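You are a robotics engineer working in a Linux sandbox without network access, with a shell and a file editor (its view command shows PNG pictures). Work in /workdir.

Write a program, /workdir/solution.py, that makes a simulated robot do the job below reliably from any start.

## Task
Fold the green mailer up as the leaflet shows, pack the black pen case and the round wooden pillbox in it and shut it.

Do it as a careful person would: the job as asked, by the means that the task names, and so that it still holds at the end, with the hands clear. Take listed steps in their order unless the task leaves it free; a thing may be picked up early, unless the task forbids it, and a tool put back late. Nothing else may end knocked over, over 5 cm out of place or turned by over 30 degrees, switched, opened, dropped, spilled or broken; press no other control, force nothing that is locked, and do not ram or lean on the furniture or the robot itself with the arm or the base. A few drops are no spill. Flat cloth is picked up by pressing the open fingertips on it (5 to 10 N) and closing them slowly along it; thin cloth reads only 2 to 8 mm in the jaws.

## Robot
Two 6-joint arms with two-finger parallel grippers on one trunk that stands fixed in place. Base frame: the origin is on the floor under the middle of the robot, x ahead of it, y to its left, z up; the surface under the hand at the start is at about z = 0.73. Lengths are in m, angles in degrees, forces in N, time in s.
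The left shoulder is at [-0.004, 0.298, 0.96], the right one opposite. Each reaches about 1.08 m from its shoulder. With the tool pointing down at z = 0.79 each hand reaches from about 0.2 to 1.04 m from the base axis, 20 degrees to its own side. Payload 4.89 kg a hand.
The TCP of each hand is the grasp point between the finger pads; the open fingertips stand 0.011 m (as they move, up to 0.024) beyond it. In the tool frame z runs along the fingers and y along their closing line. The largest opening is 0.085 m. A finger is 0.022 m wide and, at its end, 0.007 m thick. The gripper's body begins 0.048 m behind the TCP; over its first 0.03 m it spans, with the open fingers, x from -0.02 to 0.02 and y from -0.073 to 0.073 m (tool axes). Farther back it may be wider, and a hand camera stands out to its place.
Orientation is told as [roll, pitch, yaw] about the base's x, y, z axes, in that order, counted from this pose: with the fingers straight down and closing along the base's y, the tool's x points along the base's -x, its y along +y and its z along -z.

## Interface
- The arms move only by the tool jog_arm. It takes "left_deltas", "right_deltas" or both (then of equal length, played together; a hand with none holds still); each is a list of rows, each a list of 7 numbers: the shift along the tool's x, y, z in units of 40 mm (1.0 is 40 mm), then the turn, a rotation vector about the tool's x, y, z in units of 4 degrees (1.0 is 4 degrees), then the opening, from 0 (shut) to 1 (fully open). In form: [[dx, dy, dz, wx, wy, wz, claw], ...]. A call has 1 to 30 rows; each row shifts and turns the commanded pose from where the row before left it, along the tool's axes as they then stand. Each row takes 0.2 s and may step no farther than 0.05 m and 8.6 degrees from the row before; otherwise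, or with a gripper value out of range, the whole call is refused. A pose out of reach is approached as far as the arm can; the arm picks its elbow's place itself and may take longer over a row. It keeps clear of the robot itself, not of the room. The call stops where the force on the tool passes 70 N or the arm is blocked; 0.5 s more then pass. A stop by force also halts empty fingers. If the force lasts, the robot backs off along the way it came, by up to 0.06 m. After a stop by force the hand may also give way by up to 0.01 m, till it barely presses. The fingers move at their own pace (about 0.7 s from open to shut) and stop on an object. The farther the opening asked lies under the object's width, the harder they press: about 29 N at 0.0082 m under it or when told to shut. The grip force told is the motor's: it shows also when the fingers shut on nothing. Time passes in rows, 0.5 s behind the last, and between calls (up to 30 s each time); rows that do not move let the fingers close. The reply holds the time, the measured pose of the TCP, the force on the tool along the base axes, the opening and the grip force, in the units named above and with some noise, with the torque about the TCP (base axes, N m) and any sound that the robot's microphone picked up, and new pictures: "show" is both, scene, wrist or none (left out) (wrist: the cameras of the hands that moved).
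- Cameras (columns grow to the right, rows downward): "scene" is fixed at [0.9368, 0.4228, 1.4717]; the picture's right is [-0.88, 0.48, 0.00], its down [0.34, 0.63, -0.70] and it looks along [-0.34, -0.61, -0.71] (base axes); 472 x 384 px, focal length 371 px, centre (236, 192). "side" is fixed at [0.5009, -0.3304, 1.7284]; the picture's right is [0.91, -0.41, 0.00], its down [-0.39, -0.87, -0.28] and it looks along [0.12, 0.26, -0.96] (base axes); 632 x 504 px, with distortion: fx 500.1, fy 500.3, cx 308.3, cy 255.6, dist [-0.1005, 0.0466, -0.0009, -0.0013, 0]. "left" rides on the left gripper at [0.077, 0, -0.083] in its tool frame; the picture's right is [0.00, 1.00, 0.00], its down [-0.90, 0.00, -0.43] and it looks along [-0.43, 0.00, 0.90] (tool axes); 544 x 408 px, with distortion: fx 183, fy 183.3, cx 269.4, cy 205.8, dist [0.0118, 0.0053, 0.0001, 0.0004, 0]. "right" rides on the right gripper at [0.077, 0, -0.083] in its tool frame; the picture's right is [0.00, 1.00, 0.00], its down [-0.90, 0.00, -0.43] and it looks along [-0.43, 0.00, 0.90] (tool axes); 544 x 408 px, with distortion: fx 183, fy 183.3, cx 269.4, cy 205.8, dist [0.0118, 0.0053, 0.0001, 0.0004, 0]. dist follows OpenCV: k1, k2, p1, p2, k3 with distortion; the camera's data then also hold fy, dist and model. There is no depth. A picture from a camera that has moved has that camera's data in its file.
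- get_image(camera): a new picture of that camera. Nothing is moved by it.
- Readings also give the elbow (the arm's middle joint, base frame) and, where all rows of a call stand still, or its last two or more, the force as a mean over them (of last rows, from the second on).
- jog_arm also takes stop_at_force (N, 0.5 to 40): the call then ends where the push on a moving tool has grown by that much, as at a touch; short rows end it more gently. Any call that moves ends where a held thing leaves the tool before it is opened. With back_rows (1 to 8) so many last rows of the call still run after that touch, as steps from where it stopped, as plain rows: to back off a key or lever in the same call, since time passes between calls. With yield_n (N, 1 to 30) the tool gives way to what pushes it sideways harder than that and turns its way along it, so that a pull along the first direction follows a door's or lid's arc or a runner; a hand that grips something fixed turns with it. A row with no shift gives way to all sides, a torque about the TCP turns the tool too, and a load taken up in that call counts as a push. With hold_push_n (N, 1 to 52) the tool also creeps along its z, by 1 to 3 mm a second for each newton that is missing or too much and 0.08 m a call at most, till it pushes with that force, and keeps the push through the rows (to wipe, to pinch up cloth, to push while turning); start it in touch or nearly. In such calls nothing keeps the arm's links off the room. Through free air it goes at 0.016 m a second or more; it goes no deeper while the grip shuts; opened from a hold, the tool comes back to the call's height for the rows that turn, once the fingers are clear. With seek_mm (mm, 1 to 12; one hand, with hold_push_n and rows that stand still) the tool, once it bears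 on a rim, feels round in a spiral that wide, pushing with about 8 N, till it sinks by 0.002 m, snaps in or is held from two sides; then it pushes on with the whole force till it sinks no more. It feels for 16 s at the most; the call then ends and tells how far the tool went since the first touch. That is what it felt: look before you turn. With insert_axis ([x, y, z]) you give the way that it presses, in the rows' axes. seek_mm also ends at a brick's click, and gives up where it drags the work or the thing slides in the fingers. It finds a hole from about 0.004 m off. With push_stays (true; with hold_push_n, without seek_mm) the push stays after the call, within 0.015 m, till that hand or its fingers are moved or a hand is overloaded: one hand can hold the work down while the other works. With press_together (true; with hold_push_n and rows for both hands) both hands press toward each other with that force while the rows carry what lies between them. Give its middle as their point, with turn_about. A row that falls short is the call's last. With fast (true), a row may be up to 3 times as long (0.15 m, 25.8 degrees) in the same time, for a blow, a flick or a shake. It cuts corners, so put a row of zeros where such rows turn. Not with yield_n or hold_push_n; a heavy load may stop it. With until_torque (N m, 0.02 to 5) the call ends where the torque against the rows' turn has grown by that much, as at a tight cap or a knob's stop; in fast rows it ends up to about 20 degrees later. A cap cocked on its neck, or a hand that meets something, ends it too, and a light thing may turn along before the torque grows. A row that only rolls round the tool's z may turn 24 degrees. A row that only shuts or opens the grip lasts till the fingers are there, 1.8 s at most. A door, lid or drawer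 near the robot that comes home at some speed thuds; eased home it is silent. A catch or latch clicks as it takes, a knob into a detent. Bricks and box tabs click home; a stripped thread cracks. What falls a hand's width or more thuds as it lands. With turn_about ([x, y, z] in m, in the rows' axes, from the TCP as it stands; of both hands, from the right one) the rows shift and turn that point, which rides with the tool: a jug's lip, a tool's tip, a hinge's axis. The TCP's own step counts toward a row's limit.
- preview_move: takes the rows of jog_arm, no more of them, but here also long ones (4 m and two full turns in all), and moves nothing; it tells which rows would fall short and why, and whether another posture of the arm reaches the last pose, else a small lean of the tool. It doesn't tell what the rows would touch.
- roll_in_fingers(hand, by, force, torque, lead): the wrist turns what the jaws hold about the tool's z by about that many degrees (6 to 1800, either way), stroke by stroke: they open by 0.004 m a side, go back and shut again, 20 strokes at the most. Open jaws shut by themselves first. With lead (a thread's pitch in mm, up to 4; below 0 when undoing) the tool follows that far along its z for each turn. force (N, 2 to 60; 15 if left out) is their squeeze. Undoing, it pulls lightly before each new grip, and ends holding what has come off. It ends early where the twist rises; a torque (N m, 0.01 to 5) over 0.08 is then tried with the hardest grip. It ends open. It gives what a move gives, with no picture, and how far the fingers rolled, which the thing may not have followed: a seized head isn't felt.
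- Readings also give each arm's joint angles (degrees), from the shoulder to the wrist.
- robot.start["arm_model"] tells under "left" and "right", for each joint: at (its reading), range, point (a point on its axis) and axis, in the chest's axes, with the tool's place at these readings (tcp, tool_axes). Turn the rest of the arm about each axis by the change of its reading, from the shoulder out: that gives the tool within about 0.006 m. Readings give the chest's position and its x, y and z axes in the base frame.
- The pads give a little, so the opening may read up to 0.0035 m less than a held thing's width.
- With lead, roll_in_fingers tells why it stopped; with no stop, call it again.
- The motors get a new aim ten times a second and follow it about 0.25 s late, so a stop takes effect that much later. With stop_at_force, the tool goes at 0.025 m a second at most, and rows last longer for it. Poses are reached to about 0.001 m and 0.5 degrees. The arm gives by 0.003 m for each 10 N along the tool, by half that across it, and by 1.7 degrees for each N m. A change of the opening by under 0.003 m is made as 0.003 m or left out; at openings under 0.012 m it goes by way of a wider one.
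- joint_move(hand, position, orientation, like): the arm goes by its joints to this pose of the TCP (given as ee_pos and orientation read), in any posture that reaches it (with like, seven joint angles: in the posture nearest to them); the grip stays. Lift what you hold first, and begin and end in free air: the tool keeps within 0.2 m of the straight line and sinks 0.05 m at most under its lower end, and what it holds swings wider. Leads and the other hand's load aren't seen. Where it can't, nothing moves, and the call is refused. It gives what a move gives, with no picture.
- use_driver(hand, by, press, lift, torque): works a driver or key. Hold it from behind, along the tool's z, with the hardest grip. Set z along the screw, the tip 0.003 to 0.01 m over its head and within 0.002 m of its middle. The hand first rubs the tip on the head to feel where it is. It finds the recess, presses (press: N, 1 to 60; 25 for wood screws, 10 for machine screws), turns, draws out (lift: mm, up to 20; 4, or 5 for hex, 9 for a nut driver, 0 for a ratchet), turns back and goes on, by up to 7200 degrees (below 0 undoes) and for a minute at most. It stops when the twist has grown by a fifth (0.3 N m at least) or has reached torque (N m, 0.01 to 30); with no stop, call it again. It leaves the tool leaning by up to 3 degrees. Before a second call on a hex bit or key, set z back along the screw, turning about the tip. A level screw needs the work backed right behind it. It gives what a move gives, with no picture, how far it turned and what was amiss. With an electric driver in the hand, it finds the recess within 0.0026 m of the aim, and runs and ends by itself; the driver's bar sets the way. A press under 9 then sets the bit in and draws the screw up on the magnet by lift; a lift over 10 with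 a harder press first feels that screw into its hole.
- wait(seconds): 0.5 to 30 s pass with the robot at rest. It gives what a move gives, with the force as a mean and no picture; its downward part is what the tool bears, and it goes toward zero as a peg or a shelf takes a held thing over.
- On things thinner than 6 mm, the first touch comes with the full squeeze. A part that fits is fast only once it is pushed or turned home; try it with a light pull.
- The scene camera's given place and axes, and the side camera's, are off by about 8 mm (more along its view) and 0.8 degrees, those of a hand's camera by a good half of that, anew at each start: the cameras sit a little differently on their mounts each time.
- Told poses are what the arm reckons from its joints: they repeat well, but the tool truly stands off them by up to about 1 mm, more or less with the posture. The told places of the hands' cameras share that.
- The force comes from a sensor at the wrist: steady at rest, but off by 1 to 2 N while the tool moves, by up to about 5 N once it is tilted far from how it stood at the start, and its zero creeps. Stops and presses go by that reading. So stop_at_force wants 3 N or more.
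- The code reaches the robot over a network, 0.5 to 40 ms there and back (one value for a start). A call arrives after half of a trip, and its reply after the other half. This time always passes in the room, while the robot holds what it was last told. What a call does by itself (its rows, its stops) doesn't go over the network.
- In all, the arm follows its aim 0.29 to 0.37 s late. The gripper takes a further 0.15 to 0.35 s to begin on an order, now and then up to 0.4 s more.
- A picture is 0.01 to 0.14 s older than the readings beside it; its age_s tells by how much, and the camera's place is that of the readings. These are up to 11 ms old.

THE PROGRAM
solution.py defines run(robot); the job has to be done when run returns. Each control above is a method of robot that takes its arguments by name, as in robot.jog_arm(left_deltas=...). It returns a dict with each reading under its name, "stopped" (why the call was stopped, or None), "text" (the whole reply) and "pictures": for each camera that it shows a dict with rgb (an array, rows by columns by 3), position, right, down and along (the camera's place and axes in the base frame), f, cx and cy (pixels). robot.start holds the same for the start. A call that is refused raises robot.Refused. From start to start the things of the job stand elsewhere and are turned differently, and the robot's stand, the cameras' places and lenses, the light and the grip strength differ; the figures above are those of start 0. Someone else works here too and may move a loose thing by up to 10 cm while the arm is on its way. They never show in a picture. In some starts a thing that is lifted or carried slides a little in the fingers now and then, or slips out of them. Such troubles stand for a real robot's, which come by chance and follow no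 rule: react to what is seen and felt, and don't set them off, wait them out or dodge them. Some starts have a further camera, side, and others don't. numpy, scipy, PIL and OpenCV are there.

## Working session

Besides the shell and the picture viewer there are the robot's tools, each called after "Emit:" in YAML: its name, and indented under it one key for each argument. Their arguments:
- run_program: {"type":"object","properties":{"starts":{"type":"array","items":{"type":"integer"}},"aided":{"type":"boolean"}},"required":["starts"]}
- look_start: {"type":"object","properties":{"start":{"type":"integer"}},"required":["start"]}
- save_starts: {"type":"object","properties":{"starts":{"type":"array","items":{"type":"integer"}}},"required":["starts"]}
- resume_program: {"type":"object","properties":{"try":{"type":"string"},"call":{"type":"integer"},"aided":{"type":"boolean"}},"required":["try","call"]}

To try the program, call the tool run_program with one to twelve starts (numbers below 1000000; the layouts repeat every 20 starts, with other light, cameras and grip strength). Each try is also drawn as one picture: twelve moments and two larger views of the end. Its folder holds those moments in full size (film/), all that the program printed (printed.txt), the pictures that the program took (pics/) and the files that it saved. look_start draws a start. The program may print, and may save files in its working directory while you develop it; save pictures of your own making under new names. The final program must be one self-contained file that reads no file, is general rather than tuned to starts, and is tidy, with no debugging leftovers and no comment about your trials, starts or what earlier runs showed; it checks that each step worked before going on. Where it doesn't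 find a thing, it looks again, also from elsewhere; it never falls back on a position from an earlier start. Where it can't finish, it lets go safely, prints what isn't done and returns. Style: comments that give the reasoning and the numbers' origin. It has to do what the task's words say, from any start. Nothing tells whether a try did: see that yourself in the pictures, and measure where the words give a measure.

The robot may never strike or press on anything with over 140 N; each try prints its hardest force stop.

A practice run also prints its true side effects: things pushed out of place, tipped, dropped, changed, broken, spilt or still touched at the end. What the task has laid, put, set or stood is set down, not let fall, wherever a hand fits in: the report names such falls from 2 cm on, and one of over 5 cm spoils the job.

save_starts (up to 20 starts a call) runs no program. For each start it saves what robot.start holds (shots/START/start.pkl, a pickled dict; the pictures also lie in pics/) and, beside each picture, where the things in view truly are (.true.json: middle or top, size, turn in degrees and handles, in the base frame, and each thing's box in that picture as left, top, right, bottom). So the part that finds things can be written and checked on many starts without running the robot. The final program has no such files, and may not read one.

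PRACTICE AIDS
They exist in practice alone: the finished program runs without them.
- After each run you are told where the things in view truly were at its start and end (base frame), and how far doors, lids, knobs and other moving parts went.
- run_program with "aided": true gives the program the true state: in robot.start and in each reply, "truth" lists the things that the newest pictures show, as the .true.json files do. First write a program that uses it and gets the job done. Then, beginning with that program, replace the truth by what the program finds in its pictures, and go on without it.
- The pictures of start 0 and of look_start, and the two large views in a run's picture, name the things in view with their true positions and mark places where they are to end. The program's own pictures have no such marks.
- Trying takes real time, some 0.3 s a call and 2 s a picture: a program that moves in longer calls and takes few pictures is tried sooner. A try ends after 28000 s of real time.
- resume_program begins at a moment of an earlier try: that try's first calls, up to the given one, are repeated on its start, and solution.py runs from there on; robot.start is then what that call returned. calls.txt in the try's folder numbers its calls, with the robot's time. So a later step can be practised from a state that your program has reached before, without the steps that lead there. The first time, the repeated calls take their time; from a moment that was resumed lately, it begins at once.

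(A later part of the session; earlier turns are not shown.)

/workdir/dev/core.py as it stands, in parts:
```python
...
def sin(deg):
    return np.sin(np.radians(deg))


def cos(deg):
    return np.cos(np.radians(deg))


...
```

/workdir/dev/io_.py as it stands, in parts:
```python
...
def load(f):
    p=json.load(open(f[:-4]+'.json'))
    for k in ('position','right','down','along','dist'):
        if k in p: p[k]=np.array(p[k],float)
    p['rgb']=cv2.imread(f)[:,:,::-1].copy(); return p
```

```bash
cd /workdir/dev; cat paths.py dbg.py x3.py b.sh
```

```text
HINGE = 56.5
X_AXIS = np.array([1.0, 0.0, 0.0])


def wall_axes(end, angle):
    """Directions up a front (end -1) or back (+1) wall and out of its outer face."""
    return (np.array([0, end * cos(angle), sin(angle)]), np.array([0, end * sin(angle), -cos(angle)]))


def front_hook(y, z, tilt=30, opening=85):
    """near finger's pad corner at (y, z)"""
    axes = lean(0, -tilt, 90)
    return np.array([40, y, z]) + opening / 2 * np.array([0, cos(tilt), sin(tilt)]), axes, opening


def front_lift(angle, hinge=-HINGE, reach=50):
    along, outside = wall_axes(-1, angle)
    return front_hook(*((0, hinge, 1.5) + reach * along + 1.5 * outside)[1:])


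def back_lift(angle):
    along, outside = wall_axes(1, angle)
    return ((64, HINGE, 1.5) + 197 * along + np.interp(angle, [0, 45, 90], [30, 26, 13]) * outside,
            lean(43, np.interp(angle, [70, 130], [0, 12])))


def wall_grip(angle, opening=0, up=36, x=48, out=12):
    along, _ = wall_axes(-1, angle)
    return (x, -HINGE, 1.5) + up * along, turn(90 - angle, 0, 0) @ lean(out, 0, 90), opening


def ear_push(end, wall, angle):
    up, out = wall_axes(end, wall)
    k = np.clip(angle / 90, 0, 1)
    axes = lean(52 - 14 * k, 18 - 24 * k) if end > 0 else lean(12, -10 + 10 * k)
    along, outside = cos(angle) * X_AXIS - sin(angle) * out, sin(angle) * X_AXIS + cos(angle) * out
    point = (90, end * HINGE, 1.5) + (30 - 5 * k if end > 0 else 34) * up + (32 + 6 * k) * along + 1.5 * outside
    return touching(point, outside, axes), axes


def heading(angle):
    return np.array([cos(angle), 0, sin(angle)])


def inner_finger(point, normal, axes, opening):
    corners = np.array([(0, opening / 2 + y, z) for y, z in ((0, 0), (7, 0), (12, -9))]) @ axes.T
    return point - corners[np.argmin(corners @ normal)], axes, opening


def side_lift(angle, opening=56):
    k = np.clip((angle - 50) / 40, 0, 1)
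    axes = lean(np.interp(angle, [0, 60, 90], [0, 20, 20]), -35 + 30 * k)
    outside = heading(angle - 90)
    point = (93.3, -40 + 32 * k, 1.5) + (100 + 17 * k) * heading(angle) + (1.5 + 16 * cos(angle) * (1 - k)) * outside
    return inner_finger(point, outside, axes, opening)


def roll(bend, opening=56, reach=45, outer=90):
    """inner finger on the inner wall"""
    crease = (93.3, -8, 1.5) + 65 * heading(outer) + 6.9 * heading(outer + bend / 2)
    outside = heading(outer + bend - 90)
    axes = lean(np.interp(bend, [0, 90], [20, 3]), -5)
    return inner_finger(crease + reach * heading(outer + bend) + 1.5 * outside, outside, axes, opening)

np.set_printoptions(precision=1, suppress=True, linewidth=200)
SHORT={'front wall':'F','back wall':'B','lid':'lid','tuck flap':'flap'}
for _s in ('left','right'):
    for _a,_b in (('front ear','fe'),('back ear','be'),('outer wall','out'),('wall top','top'),('inner wall','in'),('lid wing','wing')): SHORT[_s+' '+_a]=_b+_s[0].upper()
def truth(H,tag='',cams=('side','scene'),box=None):
    o={}
    for c in cams:
        r=H.robot.get_image(camera=c); T=r.get('truth') or []
        if isinstance(T,dict): T=T.get('things',[])
        for t in T:
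            n=t['name'].replace('green mailer ','')
            if 'now' in t: o[SHORT.get(n,n)]=t['now']
            elif t['name']=='green mailer': o['base']=t
            elif 'pen' in n: o['pen']=t
            elif 'pill' in n: o['pill']=t
    b=o.get('base')
    print(f"[{tag}] t={H.reply['time_s']:.0f}",b and (b['centre'],b['yaw'],b['tilt']),' '.join(f'{k}={v:.0f}' for k,v in sorted(o.items()) if isinstance(v,float) and abs(v)>1),
          'FL',H.force(LEFT) if box is None else H.force(LEFT)@box.axes,'FR',H.force(RIGHT) if box is None else H.force(RIGHT)@box.axes)
    return o
def true_box(H,tag='',cams=('side','scene')):
    b=truth(H,tag,cams)['base']; return Frame(b['centre'][0]*1000,b['centre'][1]*1000,730,b['yaw'])
_mv=Hands.move
def _move(self,paths,step=45,**o):
    ok=_mv(self,paths,step,**o)
    if not ok:
        print('STOP',str(self.reply['stopped'])[:150])
        if 'stop_at_force' not in o: print(self.reply['text'][:300]); raise Failed('stop')
    t=self.reply['text']
    for line in t.split('\n'):
        if any(k in line.lower() for k in ('sound','click','short','thud')): print('  >>',line[:200])
    return ok
Hands.move=_move
def go(H,box,side,*poses,**kw): return H.move({side:[box.pose(side,np.array(p[0],float),*p[1:]) for p in poses]},**kw)
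def up(pose,dz,w=None): return (pose[0]+dz*UP,pose[1],(pose[2] if len(pose)>2 else 0) if w is None else w)
def back_off(pose,d,w=None): return (pose[0]-d*pose[1][:,2],pose[1],(pose[2] if len(pose)>2 else 0) if w is None else w)
def press(H,box,side,x,y,axes,high=110,depth=12):
    p=touching((x,y,3),UP,axes)
    go(H,box,side,((x,y,high),axes),(p+(0,0,6),axes)); f=H.force(side)[2]
    go(H,box,side,(p-(0,0,depth),axes),step=6); print('press',side,round(H.force(side)[2]-f,1))
def lift_off(H,box,side,high=110):
    p,axes,w=H.aim[side]; p=p.copy(); p[2]=box.origin[2]+high+20
    H.move({side:[(H.aim[side][0]+(0,0,16),axes,w),(p,axes,w)]})
def rng(a,b,d): return np.linspace(a,b,int(round(abs(b-a)/d))+1)
def take_wall(H,box,side,angle):
    g=wall_grip(angle,36)
    go(H,box,side,back_off(g,70),g,wall_grip(angle,0)); go(H,box,side,wall_grip(angle,0),wall_grip(angle,0)); print('grip',H.opening(side),H.reply[NAME[side]+'_grip_force'],H.force(side)@box.axes)
def leave_wall(H,box,side,angle):
    g=wall_grip(angle,30); go(H,box,side,g,g,g,back_off(g,70))
def ears(H,box,side,front):
    for end,wall in ((-1,front),(1,72)):
        s=ear_push(end,wall,-18)
        way=[up(s,70)] if end<0 else [up((s[0]+(60,-70,0),s[1]),70),back_off((s[0]+(25,0,0),s[1]),40)]
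        go(H,box,side,*way,*[ear_push(end,wall,a) for a in rng(-18,150,14)],*[ear_push(end,wall,150)]*2)
        pass
        go(H,box,side,*[ear_push(end,wall,a) for a in rng(135,60,15)],back_off(ear_push(end,wall,60),60))
        truth(H,'ear rest',cams=(NAME[side],),box=box)
def part1(H):
    box=true_box(H)
    goal=Frame(537,30,730,-90); A=lean(15,0)
    for k in range(3):
        P=touching((125,10,3),UP,A)
        H.move({s:[box.pose(s,P+(0,0,40),A),box.pose(s,P+(0,0,4),A),box.pose(s,P-(0,0,6),A)] for s in NAME}); pass
        d=goal.origin-box.origin; g=Frame(*(goal.origin+d/np.linalg.norm(d)*3),-90)
        H.move({s:[g.pose(s,P-(0,0,6),A)] for s in NAME},step=12); pass
        H.move({s:[g.pose(s,P+(0,0,6),A),g.pose(s,P+(0,0,60),A)] for s in NAME})
        box=true_box(H,'drag')
        if np.linalg.norm(box.origin-goal.origin)<3.5: break
    # pre-bend
    press(H,box,LEFT,40,92,lean(20,16),high=60)
    go(H,box,RIGHT,front_hook(-138,45,15),front_hook(-130,0,25),front_hook(-112,-28),*[front_lift(x,HINGE,163) for x in rng(0,63,9)],*[front_lift(63,HINGE,163)]*3)
    truth(H,'prebend',box=box)
    go(H,box,RIGHT,*[front_lift(x,HINGE,163) for x in rng(54,0,9)],front_hook(-112,-28))
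    truth(H,'prebent',box=box)
    lift_off(H,box,LEFT,50)
    press(H,box,LEFT,45,12,lean(28,0),high=55)
    box=true_box(H,'held')
    go(H,box,RIGHT,*[front_lift(x) for x in rng(0,60,12)]); truth(H,'front 60',box=box)
    G=lambda a,w=0: wall_grip(a,w,x=40,out=0)
    go(H,box,RIGHT,*[(G(60)[0]+(w/2-1.5)*np.array([0,cos(30),sin(30)])*(w>0),G(60)[1],w) for w in (70,50,30,12,0,0)])
    truth(H,'pinched',box=box); print(H.opening(RIGHT))
    go(H,box,LEFT,((60,20,40),lean(28,0)),((75,30,60),lean(28,0)))
    go(H,box,RIGHT,*[G(a) for a in rng(68,132,8)]); truth(H,'front 132',box=box); H.wait(20)
    go(H,box,RIGHT,*[G(a) for a in rng(124,76,8)])
    press(H,box,LEFT,45,12,lean(28,0),high=55)
    go(H,box,RIGHT,G(76,30),G(76,30),G(76,30),back_off(G(76,30),70)); truth(H,'front rest',box=box)
    p,a=back_lift(15)
    go(H,box,RIGHT,((150,20,130),a),(p+(60,0,60),a),(p+(25,0,14),a),(p,a)); truth(H,'under flap',box=box)
    go(H,box,RIGHT,*[back_lift(x) for x in rng(25,75,10)]); truth(H,'back 75',box=box)
    go(H,box,RIGHT,*[back_lift(x) for x in rng(65,25,10)]); truth(H,'back rest',box=box)
    lift_off(H,box,LEFT,90)
    press(H,box,LEFT,200,5,lean(15,0),high=90)
    go(H,box,RIGHT,*[back_lift(x) for x in rng(32,132,10)]); truth(H,'back 132',box=box); H.wait(20)
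    go(H,box,RIGHT,*[back_lift(x) for x in rng(122,62,10)]); truth(H,'back rest',box=box)
    p,a=back_lift(62); go(H,box,RIGHT,(p+(110,0,0),a),((200,-20,150),lean(20,0)))
    lift_off(H,box,LEFT,120)
    box=true_box(H,'walls')
    take_wall(H,box,LEFT,75)
    new=Frame(box.origin[0]+30,*box.origin[1:],box.yaw); box=new
    go(H,box,LEFT,wall_grip(80),wall_grip(84),step=15); truth(H,'moved',box=box)
    ears(H,box,RIGHT,84)
    go(H,box,RIGHT,((130,-50,130),lean(12,-6,90)))
    take_wall(H,box,RIGHT,84); leave_wall(H,box,LEFT,84)
    ears(H,box,LEFT,84)
    truth(H,'ears',box=box,cams=('side','scene','left','right')); print(box.origin,box.yaw)
def run(robot):
    H=Hands(robot)
    try: part1(H)
    except Failed as e: print('failed',e)
#!/bin/bash
cd /workdir/dev; cat "$@" > ../solution.py; python -c "import ast;ast.parse(open('../solution.py').read())" && echo built
```

```bash
cd /workdir/dev; cat geo.py chk.py reach.py s3.py
```

```text
import numpy as np, math, cv2, pickle
from scipy.spatial.transform import Rotation as Rot
from scipy.spatial import cKDTree
def rot(axis, deg):
    a = np.asarray(axis, float); return Rot.from_rotvec(a/np.linalg.norm(a)*math.radians(deg)).as_matrix()
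def mir(P): return [(-x,y) for x,y in P]
EAR=[(90,59),(140,59),(143,62),(143,103),(119,118),(90,120)]
WING=[(82,124),(97,128),(112,138),(127,153),(139,172),(139,205),(82,224)]
PAN={'base':(None,None,None,[(-93,-56.5),(93,-56.5),(93,56.5),(-93,56.5)]),
 'front':('base',(0,-56.5),(-1,0,0),[(-90,-56.5),(90,-56.5),(90,-121),(-90,-121)]),
 'back':('base',(0,56.5),(1,0,0),[(-90,56.5),(90,56.5),(90,121.5),(-90,121.5)]),
 'lid':('back',(0,121.5),(1,0,0),[(-82,121.5),(82,121.5),(82,231),(-82,231)]),
 'flap':('lid',(0,231.2),(1,0,0),[(-78,231),(78,231),(78,272),(73,283),(62,290),(-62,290),(-73,283),(-78,272)])}
for n,s in (('R',1),('L',-1)):
    f=lambda P:[(s*x,y) for x,y in P]; ax=(0,-s,0)
    PAN['fear'+n]=('front',(s*90,0),ax,f([(x,-y) for x,y in EAR]))
    PAN['bear'+n]=('back',(s*90,0),ax,f(EAR))
    PAN['wing'+n]=('lid',(s*82,0),ax,f(WING))
    PAN['out'+n]=('base',(s*93.3,0),ax,f([(93.3,-58),(158.3,-58),(158.3,58),(93.3,58)]))
    PAN['top'+n]=('out'+n,(s*158.3,0),ax,f([(158.3,-54),(165.2,-54),(165.2,54),(158.3,54)]))
    PAN['in'+n]=('top'+n,(s*165.2,0),ax,f([(165.2,-53.5),(229,-51),(229,51),(165.2,53.5)]))
def frames(A):
    T={}
    for n,(par,piv,ax,P) in PAN.items():
        if par is None: T[n]=(np.eye(3),np.array([0,0,1.5])); continue
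        R0,t0=T[par]; R=rot(ax,A.get(n,0)); p=np.array([*piv,0.])
        T[n]=(R0@R,t0+R0@(p-R@p))
    return T
def on(A,n,x,y,d=0):
    R,t=frames(A)[n]; return t+R@np.array([x,y,d],float)
def tiplen(w): return 11+math.sqrt(57.5**2-(w/2-5.7)**2)-44
def hand_parts(w):
    """convex prisms: (name, yz polygon, x half range); z forward from TCP"""
    h=w/2; t=tiplen(w); P=[]
    k=w/85
    knee=(60+12*k,-68-27*k)
    for s in (1,-1):
        m=lambda L:[(s*a,b) for a,b in L]
        P.append(('tip%d'%s,m([(h,t),(h+7,t),(h+12,t-9),(h+12,t-42),(h,t-42)]),(-11,11)))
        P.append(('fol',m([(h,t-42),(h+14,t-42),(h+31,t-50),(h+31,t-56),(h+2,t-52)]),(-14,14)))
        P.append(('coup',m([(h+31,t-50),(knee[0]+3,knee[1]),(knee[0]-4,knee[1]-7),(36,-85),(h+20,t-56)]),(-14,14)))
        P.append(('link',m([(h+1,t-45),(h+13,t-45),(20,-84),(7,-84)]),(-19.5,19.5)))
    P.append(('palm',[(-20,-50),(20,-50),(42,-80),(42,-90),(-42,-90),(-42,-80)],(-15,15)))
    P.append(('body',[(-42,-90),(42,-90),(38,-210),(-38,-210)],(-38,38)))
    P.append(('cam',[(-20,-83),(20,-83),(20,-130),(-20,-130)],(60,105)))
    P.append(('box',[(-20,-85),(20,-85),(20,-135),(-20,-135)],(-58,-30)))
    return P
_c={}
def hand_pts(w):
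    w=round(w)
    if w in _c: return _c[w]
    pts=[];lab=[]
    for n,poly,(x0,x1) in hand_parts(w):
        poly=np.array(poly,float)
        for a,b in zip(poly,np.roll(poly,-1,0)):
            for u in np.linspace(0,1,int(np.linalg.norm(b-a)/5)+2)[:-1]:
                for x in np.linspace(x0,x1,int((x1-x0)/8)+2):
                    q=a+(b-a)*u
                    if n=='body' and math.hypot(x,q[0])>44: continue
                    pts.append((x,*q)); lab.append(n)
    _c[w]=np.array(pts),np.array(lab); return _c[w]
def polydist(Q,poly):
    poly=np.array(poly,float); d=np.full(len(Q),1e9); cr=[]
    for a,b in zip(poly,np.roll(poly,-1,0)):
        e=b-a; u=np.clip((Q[:,:2]-a)@e/(e@e),0,1); d=np.minimum(d,np.linalg.norm(Q[:,:2]-a-u[:,None]*e,axis=1))
        cr.append(e[0]*(Q[:,1]-a[1])-e[1]*(Q[:,0]-a[0]))
    cr=np.array(cr); ins=(cr>=0).all(0)|(cr<=0).all(0)
    return np.hypot(np.where(ins,0,d),Q[:,2])-1.5
def clear(A,p,R,w,edge=-1e9,lim=12):
    """p = TCP (mm). returns {(part,panel):clearance}"""
    pts,lab=hand_pts(w); W=p+pts@R.T; o={}
    for n,(Rn,tn) in frames(A).items():
        d=polydist((W-tn)@Rn,PAN[n][3])
        for l in set(lab[d<lim]): o[l,n]=d[lab==l].min()
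    d=np.hypot(np.maximum(W[:,2],0),np.maximum(edge-W[:,1],0))
    for l in set(lab[d<lim]): o[l,'table']=d[lab==l].min()
    return o
def hh(a,b):
    A=a[0]+hand_pts(a[2])[0]@a[1].T; B=b[0]+hand_pts(b[2])[0]@b[1].T
    return cKDTree(A).query(B)[0].min()
def fmt(o): return ' '.join(f'{a}/{b}:{v:.0f}' for (a,b),v in sorted(o.items(),key=lambda x:x[1]))
def draw(A,hands,az=20,el=25,sc=1.1,size=(460,420),ctr=(0,0,90)):
    V=rot([1,0,0],-(90-el))@rot([0,0,1],-az); faces=[]
    for n,(R,t) in frames(A).items(): faces.append((t+np.c_[np.array(PAN[n][3],float),np.zeros(len(PAN[n][3]))]@R.T,(70,160,80)))
    for (p,R,w),col in zip(hands,((200,120,60),(90,90,220))):
        for n,poly,(x0,x1) in hand_parts(w):
            a=[p+R@np.array([x0,*q]) for q in poly]; b=[p+R@np.array([x1,*q]) for q in poly]
            faces+=[(np.array(a),col),(np.array(b),col)]+[(np.array([a[i-1],a[i],b[i],b[i-1]]),col) for i in range(len(a))]
    im=np.full((size[1],size[0],3),255,np.uint8); zb=np.full(im.shape[:2],-1e9)
    yy,xx=np.mgrid[:size[1],:size[0]]
    for F,col in faces:
        Q=(F-ctr)@V.T; uv=np.c_[size[0]/2+Q[:,0]*sc,size[1]/2-Q[:,1]*sc]
        c,_,rk,_=np.linalg.lstsq(np.c_[uv,np.ones(len(uv))],Q[:,2],rcond=1e-6)
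        if rk<3: continue
        m=np.zeros(im.shape[:2],np.uint8); cv2.fillPoly(m,[np.round(uv).astype(np.int32)],1); cv2.polylines(m,[np.round(uv).astype(np.int32)],True,2)
        z=np.clip(c[0]*xx+c[1]*yy+c[2],Q[:,2].min(),Q[:,2].max()); k=(m>0)&(z>zb-0.3); zb[k]=z[k]
        sh=0.6+0.4/np.sqrt(1+(c[0]*sc)**2+(c[1]*sc)**2)
        im[k]=np.array(col)*sh; im[k&(m==2)]=0
    return im
# ---- arms
class Arm:
    def __init__(s,start,h):
        m=start['arm_model'][h]; idx=[0,1,3,4,5,6]
        s.at=np.array(m['at'])[idx]; s.rng=np.array(m['range'])[idx]; s.pt=np.array(m['point'])[idx]+start['chest position']; s.ax=np.array(m['axis'])[idx]
        s.tcp=np.array(m['tcp'])+start['chest position']; s.R=np.array(m['tool_axes']).T; s.q=s.at.copy()
    def fk(s,q):
        R=np.eye(3);t=np.zeros(3);P=[];Ax=[]
        for i in range(6):
            P.append(R@s.pt[i]+t); Ax.append(R@s.ax[i]); Ri=rot(s.ax[i],q[i]-s.at[i]); t=t+R@(s.pt[i]-Ri@s.pt[i]); R=R@Ri
        return R@s.tcp+t,R@s.R,np.array(P),np.array(Ax)
    def ik(s,p,Rt,q=None):
        q=(s.q if q is None else q).copy()
        for it in range(60):
            x,R,P,Ax=s.fk(q); e=np.r_[p-x,0.3*Rot.from_matrix(Rt@R.T).as_rotvec()]
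            if np.linalg.norm(e)<2e-4: break
            J=np.vstack([np.cross(Ax,x-P).T,0.3*Ax.T]); d=J.T@np.linalg.solve(J@J.T+1e-4*np.eye(6),e)
            d=np.degrees(d); d*=min(1,15/np.abs(d).max()); q=np.clip(q+d,s.rng[:,0],s.rng[:,1])
        s.q=q; return q,np.linalg.norm(e)
    def links(s,q):
        x,R,P,Ax=s.fk(q); w=x-R[:,2]*0.242; out=[]
        for a,b,r in ((P[2],P[3],0.05),(P[3],P[4],0.05),(P[4],w,0.05),(w+0*w,w-R[:,2]*0.02,0.05),(w,x-R[:,2]*0.12,0.042)):
            for u in np.linspace(0,1,12): out.append([*(a+(b-a)*u),r])
        return np.array(out)
def armgap(a,b): return (np.linalg.norm(a[:,None,:3]-b[None,:,:3],axis=2)-a[:,None,3]-b[None,:,3]).min()
def lean(ax,ay,spin=0):
    """wrist leans by the rotation vector (ax toward +X, ay toward +Y) in deg; spin 0: camera toward -Y, spin 90: camera toward +X"""
    R0=np.column_stack([[0,-1,0],[-1,0,0],[0,0,-1]])
    return Rot.from_rotvec(np.radians([-ay,ax,0])).as_matrix()@rot([0,0,1],spin)@R0
def hand(tip,R,w=0): return (np.asarray(tip,float)-R[:,2]*tiplen(w),R,w)
import geo,reach
from geo import clear,fmt,hand,hh
exec(open('core.py').read()+open('paths.py').read())
M=Frame(0,0,0,0)
XS=[392,650]
def rm(side,p):
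    out=[]
    for x,y in ((XS[0],30),(XS[0],-30),(XS[1],0)):
        m,q,(P,w3)=reach.margins(side,Frame(x,y,730,-90).pose(side,np.array(p[0],float),*p[1:])); k=min(m,key=m.get)
        if m[k]<3: out.append(f'{x},{y}:{k}{m[k]:.0f}')
    if P[3][2]<850: out.append(f'w1z={P[3][2]-790:.0f}@{P[3][0]:.0f},{P[3][1]:.0f}')
    return ' '.join(out)
def show(tag,A,R,L=None,lim=9,edge=-92):
    h=M.pose(1,np.array(R[0],float),*R[1:]); o=clear(A,*h,edge=edge,lim=lim); t=f'{tag} tip={np.round(R[0])} '+fmt(o)+' ['+rm(1,R)+']'
    if L: 
        l=M.pose(-1,np.array(L[0],float),*L[1:]); t+='  || L: '+fmt({k:v for k,v in clear(A,*l,edge=edge,lim=lim).items() if 'tip' not in k[0] or k[1] not in('base','table','inL','back') and v>0.5})+f' hh={hh(h,l):.0f} ['+rm(-1,L)+']'
        g=1e9
        for x in XS:
            F=Frame(x,0,730,-90); qs={s:reach.margins(s,F.pose(s,np.array(p[0],float),*p[1:]))[1] for s,p in ((1,R),(-1,L))}
            g=min(g,geo.armgap(reach.ARM[1].links(qs[1]),reach.ARM[-1].links(qs[-1])))
        if g<0.06: t+=f' arms={g*1000:.0f}'
    print(t)
import geo,pickle,numpy as np
_st=pickle.load(open('/workdir/shots/3/start.pkl','rb'))
ARM={-1:geo.Arm(_st,'left'),1:geo.Arm(_st,'right')}
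def seg(P,a,b):
    e=b-a; u=np.clip((P-a)@e/(e@e),0,1); return np.linalg.norm(P-a-u[...,None]*e,axis=-1)
def beam(P): return np.hypot(np.maximum(P[...,0]-150,0),np.maximum(P[...,2]-800,0))
def margins(side,pose,q=None):
    """pose in base mm -> dict of margins (neg = bad), q, links"""
    arm=ARM[side]; q,e=arm.ik(pose[0]/1000,pose[1],arm.at if q is None else q); _,R,P,Ax=arm.fk(q); P=P*1000
    w3=pose[0]-pose[1][:,2]*242; pts=pose[0]+geo.hand_pts(pose[2])[0]@pose[1].T
    elb=P[2]+(P[1]-P[2])@Ax[1]*Ax[1]
    m={'ik':-e*1000+2 if e>1e-3 else 99,'elbow':157-q[2],'w2':beam(P[4])-64,'w1':beam(P[3])-64,'w3':beam(w3)-60,'hand':beam(pts).min()-20,
       'upper':min(seg(w3,P[1],elb),seg(P[4],P[1],elb))-125,'handup':seg(pts,P[1],elb).min()-80,'q6':175-abs(q[5]),'q4':273-q[3],'q5':abs(q[4])-12}
    return m,q,(P,w3)
if __name__=='__main__':
    exec(open('core.py').read()); F=Frame(0,0,730,-90)
    rows,good=pickle.load(open('lim.pkl','rb'))
    for q,w1,w2,w3,v,why in rows:
        m,q,_=margins(1,F.pose(1,v[:3],lean(*v[3:])),q); k=min(m,key=m.get)
        if abs(m[k])>4: print(np.round(v),k,round(m[k]),'hand',round(m['hand']),'up',round(m['upper']),round(m['handup']))
    print(len(rows))
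exec(open('chk.py').read())
import geo
# pre-bend: base rotated about back crease -> express hands in the base panel's frame
for a in (40,60):
  for L in (((40,95,6),lean(20,20)),((40,95,6),lean(25,10,90)),((30,95,6),lean(15,25,60))):
    Rm=turn(a,0,0); piv=np.array([0,56.5,1.5])
    def tr(h): return (Rm@(h[0]-piv)+piv,Rm@h[1],h[2])
    l=M.pose(-1,np.array(L[0],float),L[1]); r=M.pose(1,*front_lift(a,HINGE,163))
    print(a,fmt(clear({'back':a},*tr(l),edge=1e9,lim=25)),'| R',fmt(clear({'back':a},*tr(r),edge=1e9)),hh(l,r),rm(1,front_lift(a,HINGE,163)))
```

```bash
cd /workdir; ls runs/019_start17 runs/019_start17/pics runs/019_start17/film; cat runs/019_start17/printed.txt; cat runs/019_start17/calls.txt | cut -c1-110
```

```text
runs/019_start17:
calls.txt
film
film.png
pics
printed.txt
solution.py

runs/019_start17/film:
00_0s.png
01_6s.png
02_18s.png
03_26s.png
04_53s.png
05_67s.png
06_69s.png
07_78s.png
08_105s.png
09_120s.png
10_143s.png
11_153s.png

runs/019_start17/pics:
000_left.json
000_left.png
000_right.json
000_right.png
000_scene.json
000_scene.png
000_side.json
000_side.png
001_side.json
001_side.png
002_scene.json
002_scene.png
007_side.json
007_side.png
008_scene.json
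008_scene.png
012_side.json
012_side.png
013_scene.json
013_scene.png
018_side.json
018_side.png
019_scene.json
019_scene.png
021_side.json
021_side.png
022_scene.json
022_scene.png
026_side.json
026_side.png
027_scene.json
027_scene.png
029_side.json
029_side.png
030_scene.json
030_scene.png
032_side.json
032_side.png
033_scene.json
033_scene.png
036_side.json
036_side.png
037_scene.json
037_scene.png
045_side.json
045_side.png
046_scene.json
046_scene.png
049_side.json
049_side.png
050_scene.json
050_scene.png
052_side.json
052_side.png
053_scene.json
053_scene.png
055_side.json
055_side.png
056_scene.json
056_scene.png
062_side.json
062_side.png
063_scene.json
063_scene.png
067_side.json
067_side.png
068_scene.json
068_scene.png
071_side.json
071_side.png
072_scene.json
072_scene.png
077_side.json
077_side.png
078_scene.json
078_scene.png
082_right.json
082_right.png
086_right.json
086_right.png
095_left.json
095_left.png
099_left.json
099_left.png
100_side.json
100_side.png
101_scene.json
101_scene.png
102_left.json
102_left.png
103_right.json
103_right.png
[] t=0 ([0.522, -0.023, 0.731], -88.0, 0)  FL [0. 0. 0.] FR [0. 0. 0.]
[drag] t=6 ([0.537, 0.026, 0.732], -90.0, 0)  FL [ 0.4  0.7 -0.7] FR [-0.7  0.7  0. ]
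[drag] t=9 ([0.538, 0.032, 0.732], -90.0, 0)  FL [-0.8  0.4 -0.5] FR [-0.5  0.4  0.1]
press -1 21.9
[prebend] t=18 ([0.568, 0.031, 0.781], -90.0, 60) B=60 F=5 FL [-1.4 -4.4 20.1] FR [-0.5 -1.3 -1.4]
[prebent] t=21 ([0.541, 0.031, 0.739], -90.0, 8) B=8 outL=2 outR=2 FL [-1.2 -1.6 19.7] FR [-0.2 -0.2  1.1]
press -1 20.8
[held] t=24 ([0.54, 0.031, 0.731], -90.0, 0) B=17 FL [-5.4  1.7 20.4] FR [-0.8  0.6  0.4]
[front 60] t=26 ([0.541, 0.03, 0.731], -89.0, 0) B=17 F=58 FL [-0.9 -3.4 19.9] FR [-1.4 -3.  -2.7]
[pinched] t=28 ([0.543, 0.031, 0.731], -89.0, 0) B=17 F=58 FL [-2.8 -1.1 19.9] FR [-1.4  3.9  0.1]
3.2
[front 132] t=33 ([0.538, 0.029, 0.731], -90.0, 0) B=19 F=132 FL [-0.8 -0.3 -0.3] FR [0.5 1.1 4.4]
press -1 21.1
[front rest] t=62 ([0.54, 0.028, 0.731], -90.0, 0) B=19 F=76 FL [-1.6 -6.1 21.2] FR [-0.5 -0.1 -0.3]
[under flap] t=67 ([0.541, 0.029, 0.731], -89.0, 0) B=19 F=76 FL [-3.3 -5.6 23. ] FR [ 2.  -0.2  0.5]
[back 75] t=69 ([0.541, 0.029, 0.731], -89.0, 0) B=68 F=76 flap=2 lid=9 FL [-3.2 -4.4 20.6] FR [ 0.3 -0.  -1.3]
[back rest] t=71 ([0.541, 0.029, 0.731], -89.0, 0) B=27 F=76 flap=1 FL [-2.5 -4.3 20.3] FR [-0.5 -1.3  0. ]
press -1 24.6
[back 132] t=78 ([0.541, 0.03, 0.751], -89.0, 8) F=76 beL=-3 flap=1 inL=1 lid=8 outL=2 topL=4 wingR=1 FL [-0.7 -6.  24.5] FR [ 2.4 -0.3  1. ]
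[back rest] t=101 ([0.541, 0.029, 0.747], -89.0, 6) B=52 flap=1 inL=2 outL=2 topL=2 FL [-0.5 -5.7 24.1] FR [ 0.8 -1.6  0.4]
[walls] t=105 ([0.541, 0.029, 0.732], -89.0, 0)  FL [ 0.   0.5 -0.9] FR [-0.4  0.4  0.3]
grip 2.7 24.8 [-1.4 -0.5  0. ]
[moved] t=112 ([0.571, 0.029, 0.732], -89.0, 0) B=58 F=84 FL [-0.5 -0.5  0.5] FR [-1.1 -0.5 -0.2]
[ear rest] t=120 ([0.571, 0.029, 0.732], -89.0, 0) B=59 F=84 feR=80 FL [-0.8  0.   0.3] FR [-0.5 -1.4 -0.4]
[ear rest] t=128 ([0.571, 0.028, 0.734], -89.0, 2) B=74 F=84 beR=77 feR=80 inR=1 outL=2 outR=-1 topR=1 wingR=54 FL [-1.4 -1.   2.5] FR [-0.8 -0.9 -1. ]
grip 2.7 25.1 [-1.6  0.8  0.8]
[ear rest] t=145 ([0.57, 0.028, 0.734], -89.0, 1) B=73 F=84 beR=76 feL=75 feR=80 outL=2 outR=-1 topR=1 FL [-0.6  0.1 -1.3] FR [-0.5 -0.5  0.4]
[ear rest] t=153 ([0.57, 0.029, 0.734], -89.0, 2) B=74 F=82 beL=76 beR=76 feL=75 feR=79 topR=1 wingL=55 FL [-0.9 -1.1 -0.9] FR [-0.5 -0.5  0.2]
[ears] t=153 ([0.57, 0.029, 0.734], -89.0, 2) B=74 F=82 beL=76 beR=76 feL=75 feR=79 topR=1 wingL=55 FL [-0.9 -1.1 -0.9] FR [-0.5 -0.5  0.2]
[571.  29. 730.] -89.0
1 0.0 s get_image
2 0.1 s get_image
3 2.8 s jog_arm
4 4.5 s jog_arm
5 5.8 s jog_arm
6 5.8 s get_image
7 5.8 s get_image
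8 7.1 s jog_arm
9 8.0 s jog_arm
10 9.3 s jog_arm
11 9.3 s get_image
12 9.3 s get_image
13 11.0 s jog_arm
14 12.3 s jog_arm
15 18.2 s jog_arm
16 18.2 s get_image
17 18.2 s get_image
18 20.6 s jog_arm
19 20.6 s get_image
20 20.6 s get_image
21 21.7 s jog_arm
22 23.2 s jog_arm
23 24.5 s jog_arm
24 24.5 s get_image
25 24.5 s get_image
26 26.4 s jog_arm
27 26.4 s get_image
28 26.4 s get_image
29 28.4 s jog_arm
30 28.4 s get_image
31 28.4 s get_image
32 29.7 s jog_arm
33 32.6 s jog_arm
34 32.6 s get_image
35 32.6 s get_image
36 53.1 s wait
37 55.8 s jog_arm
38 56.9 s jog_arm
39 58.2 s jog_arm
40 61.7 s jog_arm
41 61.7 s get_image
42 61.7 s get_image
43 66.8 s jog_arm
44 66.8 s get_image
45 66.8 s get_image
46 68.7 s jog_arm
47 68.7 s get_image
48 68.7 s get_image
49 70.6 s jog_arm
50 70.6 s get_image
51 70.6 s get_image
52 71.9 s jog_arm
53 73.8 s jog_arm
54 75.1 s jog_arm
55 78.2 s jog_arm
56 78.2 s get_image
57 78.2 s get_image
58 98.8 s wait
59 100.9 s jog_arm
60 100.9 s get_image
61 100.9 s get_image
62 103.2 s jog_arm
63 104.7 s jog_arm
64 104.7 s get_image
65 104.7 s get_image
66 109.1 s jog_arm
67 110.2 s jog_arm
68 111.7 s jog_arm
69 111.7 s get_image
70 111.8 s get_image
71 117.2 s jog_arm
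72 119.5 s jog_arm
73 119.5 s get_image
74 125.2 s jog_arm
75 127.5 s jog_arm
76 127.5 s get_image
77 130.8 s jog_arm
78 133.3 s jog_arm
79 134.4 s jog_arm
80 136.5 s jog_arm
81 142.8 s jog_arm
82 145.1 s jog_arm
83 145.1 s get_image
84 150.8 s jog_arm
85 153.1 s jog_arm
86 153.1 s get_image
87 153.1 s get_image
88 153.1 s get_image
89 153.1 s get_image
90 153.1 s get_image
```

```bash
cd /workdir/runs/019_start17; python ../../dev/mont.py /tmp/m.png 3 1 pics/050_scene.png pics/063_scene.png pics/068_scene.png pics/062_side.png pics/067_side.png pics/100_side.png; cat ../../dev/mont.py
```

```text
import sys
from PIL import Image, ImageDraw
# mont.py out cols scale files... ; file may be path@l,t,r,b
out,cols,sc=sys.argv[1],int(sys.argv[2]),float(sys.argv[3])
ims=[]
for f in sys.argv[4:]:
    box=None
    if '@' in f: f,b=f.split('@'); box=tuple(map(int,b.split(',')))
    im=Image.open(f).convert('RGB')
    if box: im=im.crop(box)
    im=im.resize((int(im.width*sc),int(im.height*sc)),Image.LANCZOS)
    ImageDraw.Draw(im).text((3,3),'/'.join(f.split('/')[-1:]),fill=(255,255,0))
    ims.append(im)
W=max(i.width for i in ims);H=max(i.height for i in ims)
M=Image.new('RGB',(W*cols,H*((len(ims)+cols-1)//cols)))
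for k,i in enumerate(ims): M.paste(i,((k%cols)*W,(k//cols)*H))
M.save(out)
```

View /tmp/m.png

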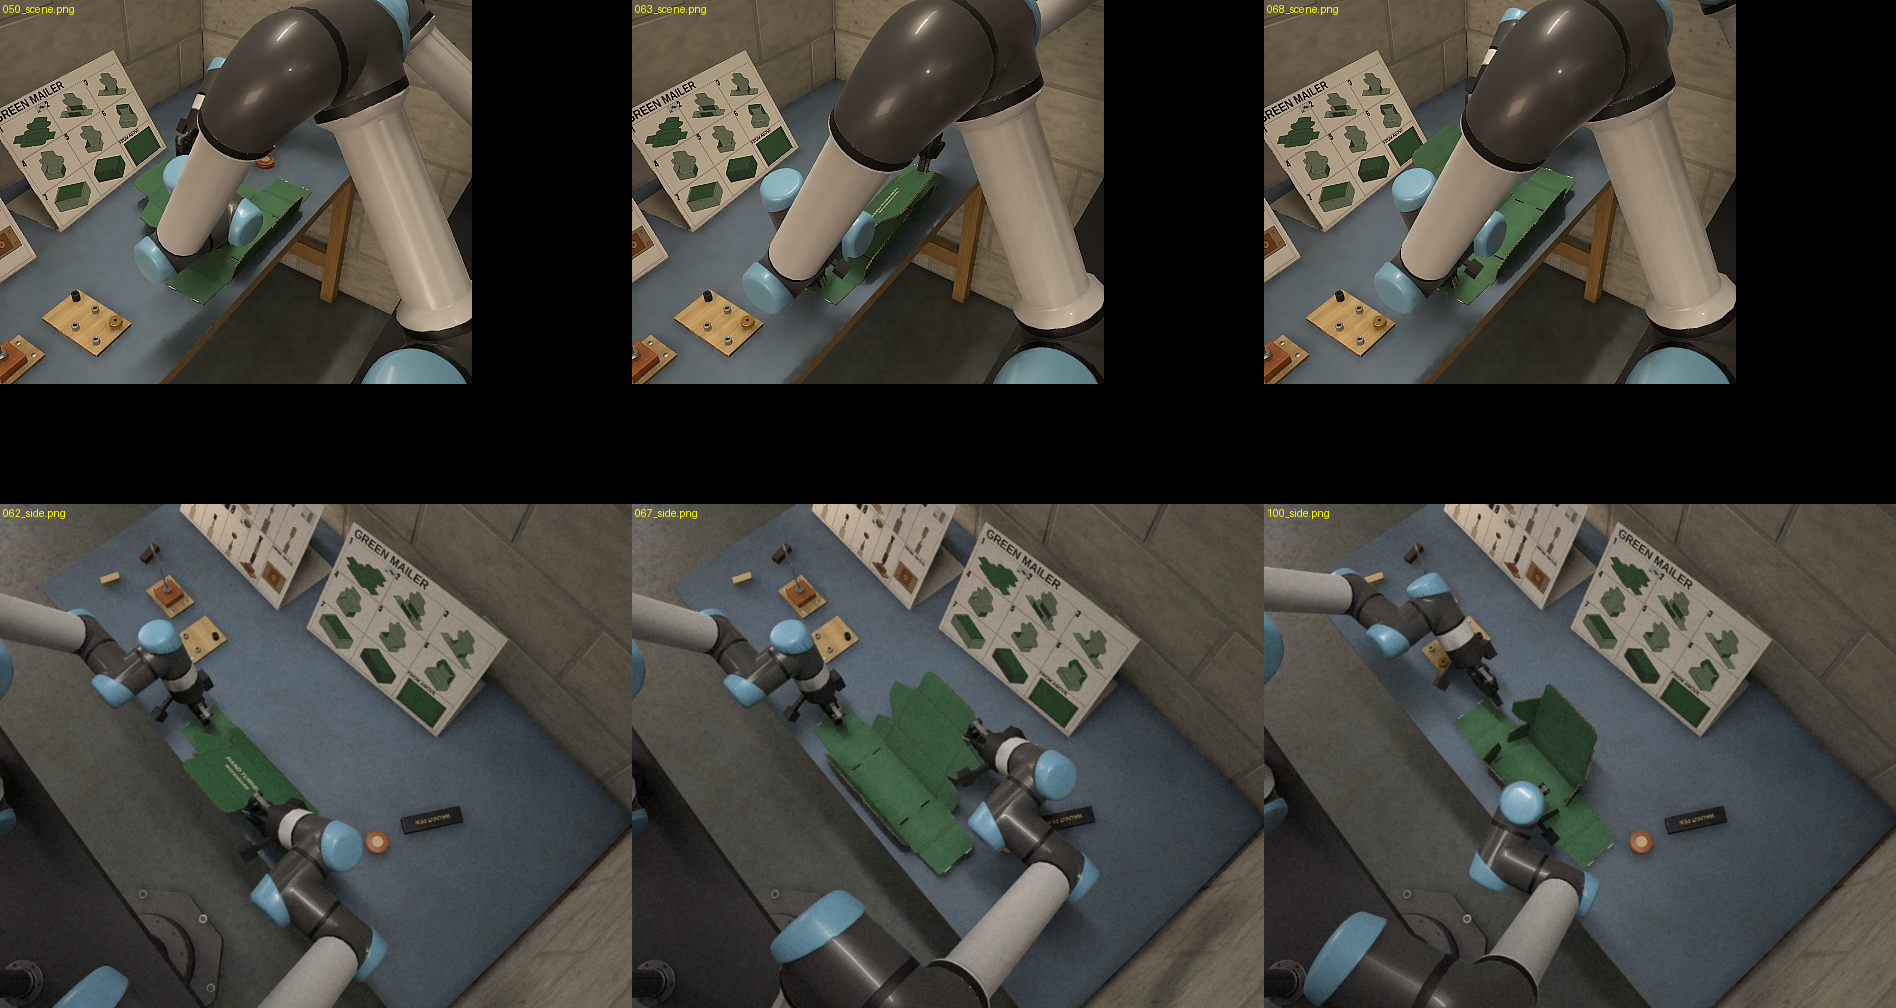

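```bash
cd /workdir/runs; for r in 008 009 010 011; do echo == $r; cut -c1-170 ${r}_start17/printed.txt | tail -22; done; python - <<'E'
import json
d=json.load(open('/workdir/shots/17/pics/000_side.true.json'))
T=d if isinstance(d,list) else d.get('things')
for t in T[:6]: print(str(t)[:420])
E
```

```text
== 008
{'base': ([0.512, -0.024, 0.731], -88.0, 0)}
[-3.5  0.8  0.2]
10 [ 0.1  0.1 -2.7]
{'back wall': 3.0, 'base': ([0.512, -0.024, 0.734], -88.0, 3), 'front wall': 8.8}
{'base': ([0.512, -0.024, 0.731], -88.0, 0), 'front wall': 1.8}
30 [-3.5 -1.6 -2.9]
{'back wall': 6.0, 'base': ([0.512, -0.024, 0.737], -88.0, 6), 'front wall': 18.8, 'left outer wall': 1.0, 'right outer wall': 1.0}
{'base': ([0.512, -0.024, 0.731], -88.0, 0), 'front wall': 6.0, 'left outer wall': 0.8, 'right outer wall': 0.8}
60 [-1.9 -1.6 -0.6]
{'back wall': 4.3, 'base': ([0.513, -0.024, 0.736], -88.0, 4), 'front wall': 51.6, 'left outer wall': 0.9, 'right outer wall': 0.9}
{'base': ([0.512, -0.024, 0.731], -88.0, 0), 'front wall': 23.8, 'left outer wall': 0.8, 'right outer wall': 0.8}
90 [-2.3 -2.2 -1. ]
{'back wall': 7.2, 'base': ([0.522, -0.018, 0.739], -84.0, 7), 'front wall': 64.3, 'left outer wall': 1.5}
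{'base': ([0.521, -0.017, 0.731], -84.0, 0), 'front wall': 30.4, 'left outer wall': 0.6}
110 [ 1.8 -0.5 -0.2]
{'base': ([0.521, -0.017, 0.731], -84.0, 0), 'front wall': 30.4, 'left outer wall': 0.6}
{'base': ([0.52, -0.017, 0.731], -84.0, 0), 'front wall': 30.4, 'left outer wall': 0.6}
130 [ 1.9 -0.1  0.2]
{'base': ([0.52, -0.017, 0.731], -84.0, 0), 'front wall': 30.4, 'left outer wall': 0.6}
{'base': ([0.52, -0.017, 0.731], -84.0, 0), 'front wall': 30.4, 'left outer wall': 0.6}
{'base': ([0.52, -0.017, 0.731], -84.0, 0), 'front wall': 30.4, 'left outer wall': 0.6}
{'base': ([0.52, -0.017, 0.731], -84.0, 0), 'front wall': 30.4, 'left outer wall': 0.6}
== 009
[ 5.7  1.7 16. ]
{'base': ([0.516, -0.022, 0.731], -88.0, 0)}
[-7.3  0.3 -1.3]
{'base': ([0.517, -0.023, 0.731], -88.0, 0), 'front wall': 91.0}
90 [-3.8  0.6 -0.3] [-1.1  0.4  0.2]
{'base': ([0.517, -0.023, 0.731], -88.0, 0), 'front wall': 45.7}
{'base': ([0.517, -0.023, 0.731], -88.0, 0), 'front wall': 110.8}
110 [-3.9  0.8  0.4] [-1.1  0.7  0. ]
{'base': ([0.517, -0.023, 0.731], -88.0, 0), 'front wall': 56.5}
{'base': ([0.517, -0.023, 0.731], -88.0, 0), 'front wall': 130.0}
130 [-3.1  1.4  2. ] [-0.7  0.8  0.3]
{'base': ([0.517, -0.023, 0.731], -88.0, 0), 'front wall': 67.5}
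{'base': ([0.517, -0.023, 0.731], -88.0, 0), 'front wall': 147.2, 'left front ear': -27.9, 'right front ear': -27.9}
150 [-5.9  0.8 10.7] [-0.5  0.8 -0.3]
{'base': ([0.517, -0.023, 0.731], -88.0, 0), 'front wall': 78.4, 'left front ear': -10.1, 'right front ear': -10.1}
{'base': ([0.517, -0.023, 0.731], -88.0, 0), 'front wall': 159.5, 'left front ear': -72.5, 'right front ear': -67.9}
165 [-4.5  3.3 17.2] [-1.   0.2 -0.1]
{'base': ([0.517, -0.023, 0.731], -88.0, 0), 'front wall': 87.3, 'left front ear': -35.3, 'right front ear': -33.5}
{'base': ([0.517, -0.023, 0.731], -88.0, 0), 'front wall': 160.8, 'left front ear': -76.8, 'right front ear': -67.6}
175 [-13.5   3.6  32.3] [-0.7  0.1 -0.3]
{'base': ([0.517, -0.023, 0.731], -88.0, 0), 'front wall': 92.1, 'left front ear': -39.6, 'right front ear': -35.8}
{'base': ([0.517, -0.023, 0.731], -88.0, 0), 'front wall': 92.1, 'left front ear': -39.6, 'right front ear': -35.8}
== 010
{'base': ([0.518, -0.022, 0.731], -88.0, 0), 'front wall': 128.9}
130 [-2.6  0.6  2.8] [-0.3  0.3  0.2]
{'base': ([0.518, -0.022, 0.731], -88.0, 0), 'front wall': 65.9}
{'base': ([0.518, -0.022, 0.731], -88.0, 0), 'front wall': 129.2}
130 [-2.2  0.5  2.5] [-0.8  0.8 -0.1]
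{'base': ([0.518, -0.022, 0.731], -88.0, 0), 'front wall': 70.0}
{'base': ([0.518, -0.022, 0.731], -88.0, 0), 'front wall': 129.4}
130 [-2.8 -0.3  1.6] [-1.1  0.5  0.4]
{'base': ([0.518, -0.022, 0.731], -88.0, 0), 'front wall': 72.4}
{'base': ([0.518, -0.022, 0.731], -88.0, 0), 'front wall': 129.4}
dwell [-2.3  0.8  1.9]
130 [-2.2  2.3  2.7] [-1.   1.2  0.2]
{'base': ([0.517, -0.022, 0.731], -88.0, 0), 'front wall': 76.7}
{'base': ([0.517, -0.022, 0.731], -88.0, 0), 'front wall': 134.4}
135 [-1.8  1.   3.6] [-1.3  0.2 -0.5]
{'base': ([0.517, -0.022, 0.731], -88.0, 0), 'front wall': 78.0}
{'base': ([0.517, -0.023, 0.731], -88.0, 0), 'front wall': 136.9, 'left front ear': -4.0, 'right front ear': -4.0}
138 [-4.1  0.9  4.3] [-0.5  0.7  0.2]
{'base': ([0.517, -0.023, 0.731], -88.0, 0), 'front wall': 79.2, 'left front ear': -1.2, 'right front ear': -1.2}
{'base': ([0.517, -0.023, 0.731], -88.0, 0), 'front wall': 139.5, 'left front ear': -9.2, 'right front ear': -9.2}
141 [-4.5  1.2  5.5] [-0.8  1.   0.1]
{'base': ([0.517, -0.023, 0.731], -88.0, 0), 'front wall': 80.6, 'left front ear': -1.0, 'right front ear': -1.0}
== 011
40 Fn 1.68 Ft -2.82 {'base': ([0.517, -0.023, 0.731], -88.0, 0), 'front wall': 44.5}
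60 Fn 0.48 Ft -0.53 {'base': ([0.517, -0.023, 0.731], -88.0, 0), 'front wall': 62.2}
80 Fn -0.26 Ft -0.96 {'base': ([0.517, -0.023, 0.731], -88.0, 0), 'front wall': 82.0}
100 Fn -0.33 Ft -0.25 {'base': ([0.517, -0.023, 0.731], -88.0, 0), 'front wall': 100.7}
90 Fn -2.05 Ft 0.90 {'base': ([0.517, -0.023, 0.731], -88.0, 0), 'front wall': 91.7}
80 Fn -2.44 Ft -0.63 {'base': ([0.517, -0.023, 0.731], -88.0, 0), 'front wall': 81.7}
70 Fn -2.89 Ft -1.37 {'base': ([0.517, -0.023, 0.731], -88.0, 0), 'front wall': 72.4}
62 Fn -2.47 Ft -1.77 {'base': ([0.517, -0.023, 0.731], -88.0, 0), 'front wall': 65.1}
56 Fn -2.50 Ft -1.81 {'base': ([0.517, -0.023, 0.731], -88.0, 0), 'front wall': 59.8}
50 Fn -3.04 Ft -2.16 {'base': ([0.517, -0.023, 0.731], -88.0, 0), 'front wall': 54.2}
56 Fn -1.62 Ft -2.42 {'base': ([0.517, -0.023, 0.731], -88.0, 0), 'front wall': 58.9}
62 Fn -1.22 Ft -1.33 {'base': ([0.517, -0.023, 0.731], -88.0, 0), 'front wall': 64.7}
70 Fn -1.57 Ft -1.53 {'base': ([0.517, -0.023, 0.731], -88.0, 0), 'front wall': 73.0}
80 Fn -1.66 Ft -0.50 {'base': ([0.517, -0.023, 0.731], -88.0, 0), 'front wall': 81.8}
90 Fn -1.07 Ft -0.40 {'base': ([0.517, -0.023, 0.731], -88.0, 0), 'front wall': 91.1}
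[ 3.6 -0.2  0.1]
 t=74.9 l p=[0.5999 0.0499 1.0004] err=[-0.1 -0.1  0.4] F=[-0.3  0.2 -0.5] o=0.0
 t=74.9 r p=[ 0.6105 -0.0673  0.9554] err=[10.5 -7.3 -4.6] F=[-2.8 -0.5 -1.3] o=0.0848
 t=78.2 l p=[0.6    0.0499 1.0006] err=[ 0.  -0.1  0.6] F=[0.2 0.2 0. ] o=0.0
 t=78.2 r p=[ 0.6105 -0.0674  0.9555] err=[10.5 -7.4 -4.5] F=[-2.6 -0.7 -1. ] o=0.0848
 t=80.1 l p=[0.6    0.0499 1.0006] err=[ 0.  -0.1  0.6] F=[0.2 0.4 0.2] o=0.0848
 t=80.1 r p=[ 0.6105 -0.0674  0.9555] err=[10.5 -7.4 -4.5] F=[-2.4 -0.8 -1.2] o=0.0848
{'name': 'green mailer', 'centre': [0.522, -0.023, 0.731], 'size': [0.186, 0.113, 0.003], 'yaw': -88.0, 'tilt': 0, 'foot_top_z': [0.73, 0.733], 'box': [221, 261, 313, 353]}
{'name': 'black pen case', 'centre': [0.785, -0.282, 0.739], 'size': [0.135, 0.036, 0.019], 'yaw': 151.0, 'tilt': 0, 'foot_top_z': [0.73, 0.749], 'box': [400, 302, 464, 331]}
{'name': 'green mailer inside', 'top': [0.526, -0.023, 0.733], 'size': [0.142, 0.086], 'yaw': -88.0}
{'name': 'round wooden pillbox', 'centre': [0.658, -0.239, 0.74], 'size': [0.051, 0.051, 0.02], 'yaw': 148.0, 'tilt': 0, 'foot_top_z': [0.73, 0.75], 'box': [365, 326, 389, 350]}
{'name': 'green mailer left outer wall', 'centre': [0.519, 0.103, 0.731], 'moves': 'turns', 'axis': [1.0, 0.03, 0.0], 'pivot': [0.519, 0.07, 0.731], 'now': -0.0, 'shut_open': [90.0, 0.0], 'box': [202, 240, 259, 292]}
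{'name': 'green mailer left back ear', 'centre': [0.606, 0.095, 0.731], 'handles': [[0.602, 0.114, 0.731]], 'moves': 'turns', 'axis': [1.0, 0.03, 0.0], 'pivot': [0.609, 0.069, 0.731], 'now': 0.0, 'shut_open': [90.0, 0.0], 'box': [248, 236, 280, 260]}
```

```bash
cd /workdir; python - <<'E'
import json,numpy as np,math
d=json.load(open('/workdir/shots/17/pics/000_side.true.json'))
T=d if isinstance(d,list) else d.get('things')
b=T[0]; c=np.array(b['centre']); a=math.radians(b['yaw']); R=np.array([[math.cos(a),-math.sin(a),0],[math.sin(a),math.cos(a),0],[0,0,1]])
for t in T:
    if 'now' in t: print(t['name'][13:],'ctr',np.round((np.array(t['centre'])-c)@R*1000)[:2],'h',[np.round((np.array(h)-c)@R*1000)[:2].tolist() for h in t.get('handles',[])],t['shut_open'])
    else: print(t['name'], {k:v for k,v in t.items() if k not in('name','box')})
E
ls runs/002_start0/pics | head -30
```

```text
green mailer {'centre': [0.522, -0.023, 0.731], 'size': [0.186, 0.113, 0.003], 'yaw': -88.0, 'tilt': 0, 'foot_top_z': [0.73, 0.733]}
black pen case {'centre': [0.785, -0.282, 0.739], 'size': [0.135, 0.036, 0.019], 'yaw': 151.0, 'tilt': 0, 'foot_top_z': [0.73, 0.749]}
green mailer inside {'top': [0.526, -0.023, 0.733], 'size': [0.142, 0.086], 'yaw': -88.0}
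round wooden pillbox {'centre': [0.658, -0.239, 0.74], 'size': [0.051, 0.051, 0.02], 'yaw': 148.0, 'tilt': 0, 'foot_top_z': [0.73, 0.75]}
left outer wall ctr [-126.    1.] h [] [90.0, 0.0]
left back ear ctr [-115.   88.] h [[-134.0, 85.0]] [90.0, 0.0]
left wall top ctr [-162.    2.] h [] [90.0, 0.0]
back wall ctr [ 0. 89.] h [] [90.0, 0.0]
left inner wall ctr [-197.    2.] h [[-222.0, 2.0]] [90.0, 0.0]
left front ear ctr [-116.  -87.] h [[-135.0, -82.0]] [90.0, 0.0]
left lid wing ctr [-105.  178.] h [[-128.0, 189.0]] [90.0, 0.0]
front wall ctr [ -1. -89.] h [] [90.0, 0.0]
lid ctr [  1. 176.] h [] [90.0, 0.0]
right back ear ctr [115.  87.] h [[135.0, 82.0]] [90.0, 0.0]
right outer wall ctr [126.  -1.] h [] [90.0, 0.0]
right inner wall ctr [197.  -2.] h [[221.0, -2.0]] [90.0, 0.0]
000_left.json
000_left.png
000_right.json
000_right.png
000_scene.json
000_scene.png
000_side.json
000_side.png
003_left.json
003_left.png
005_left.json
005_left.png
008_left.json
008_left.png
010_left.json
010_left.png
012_left.json
012_left.png
016_right.json
016_right.png
017_scene.json
017_scene.png
019_right.json
019_right.png
022_right.json
022_right.png
```

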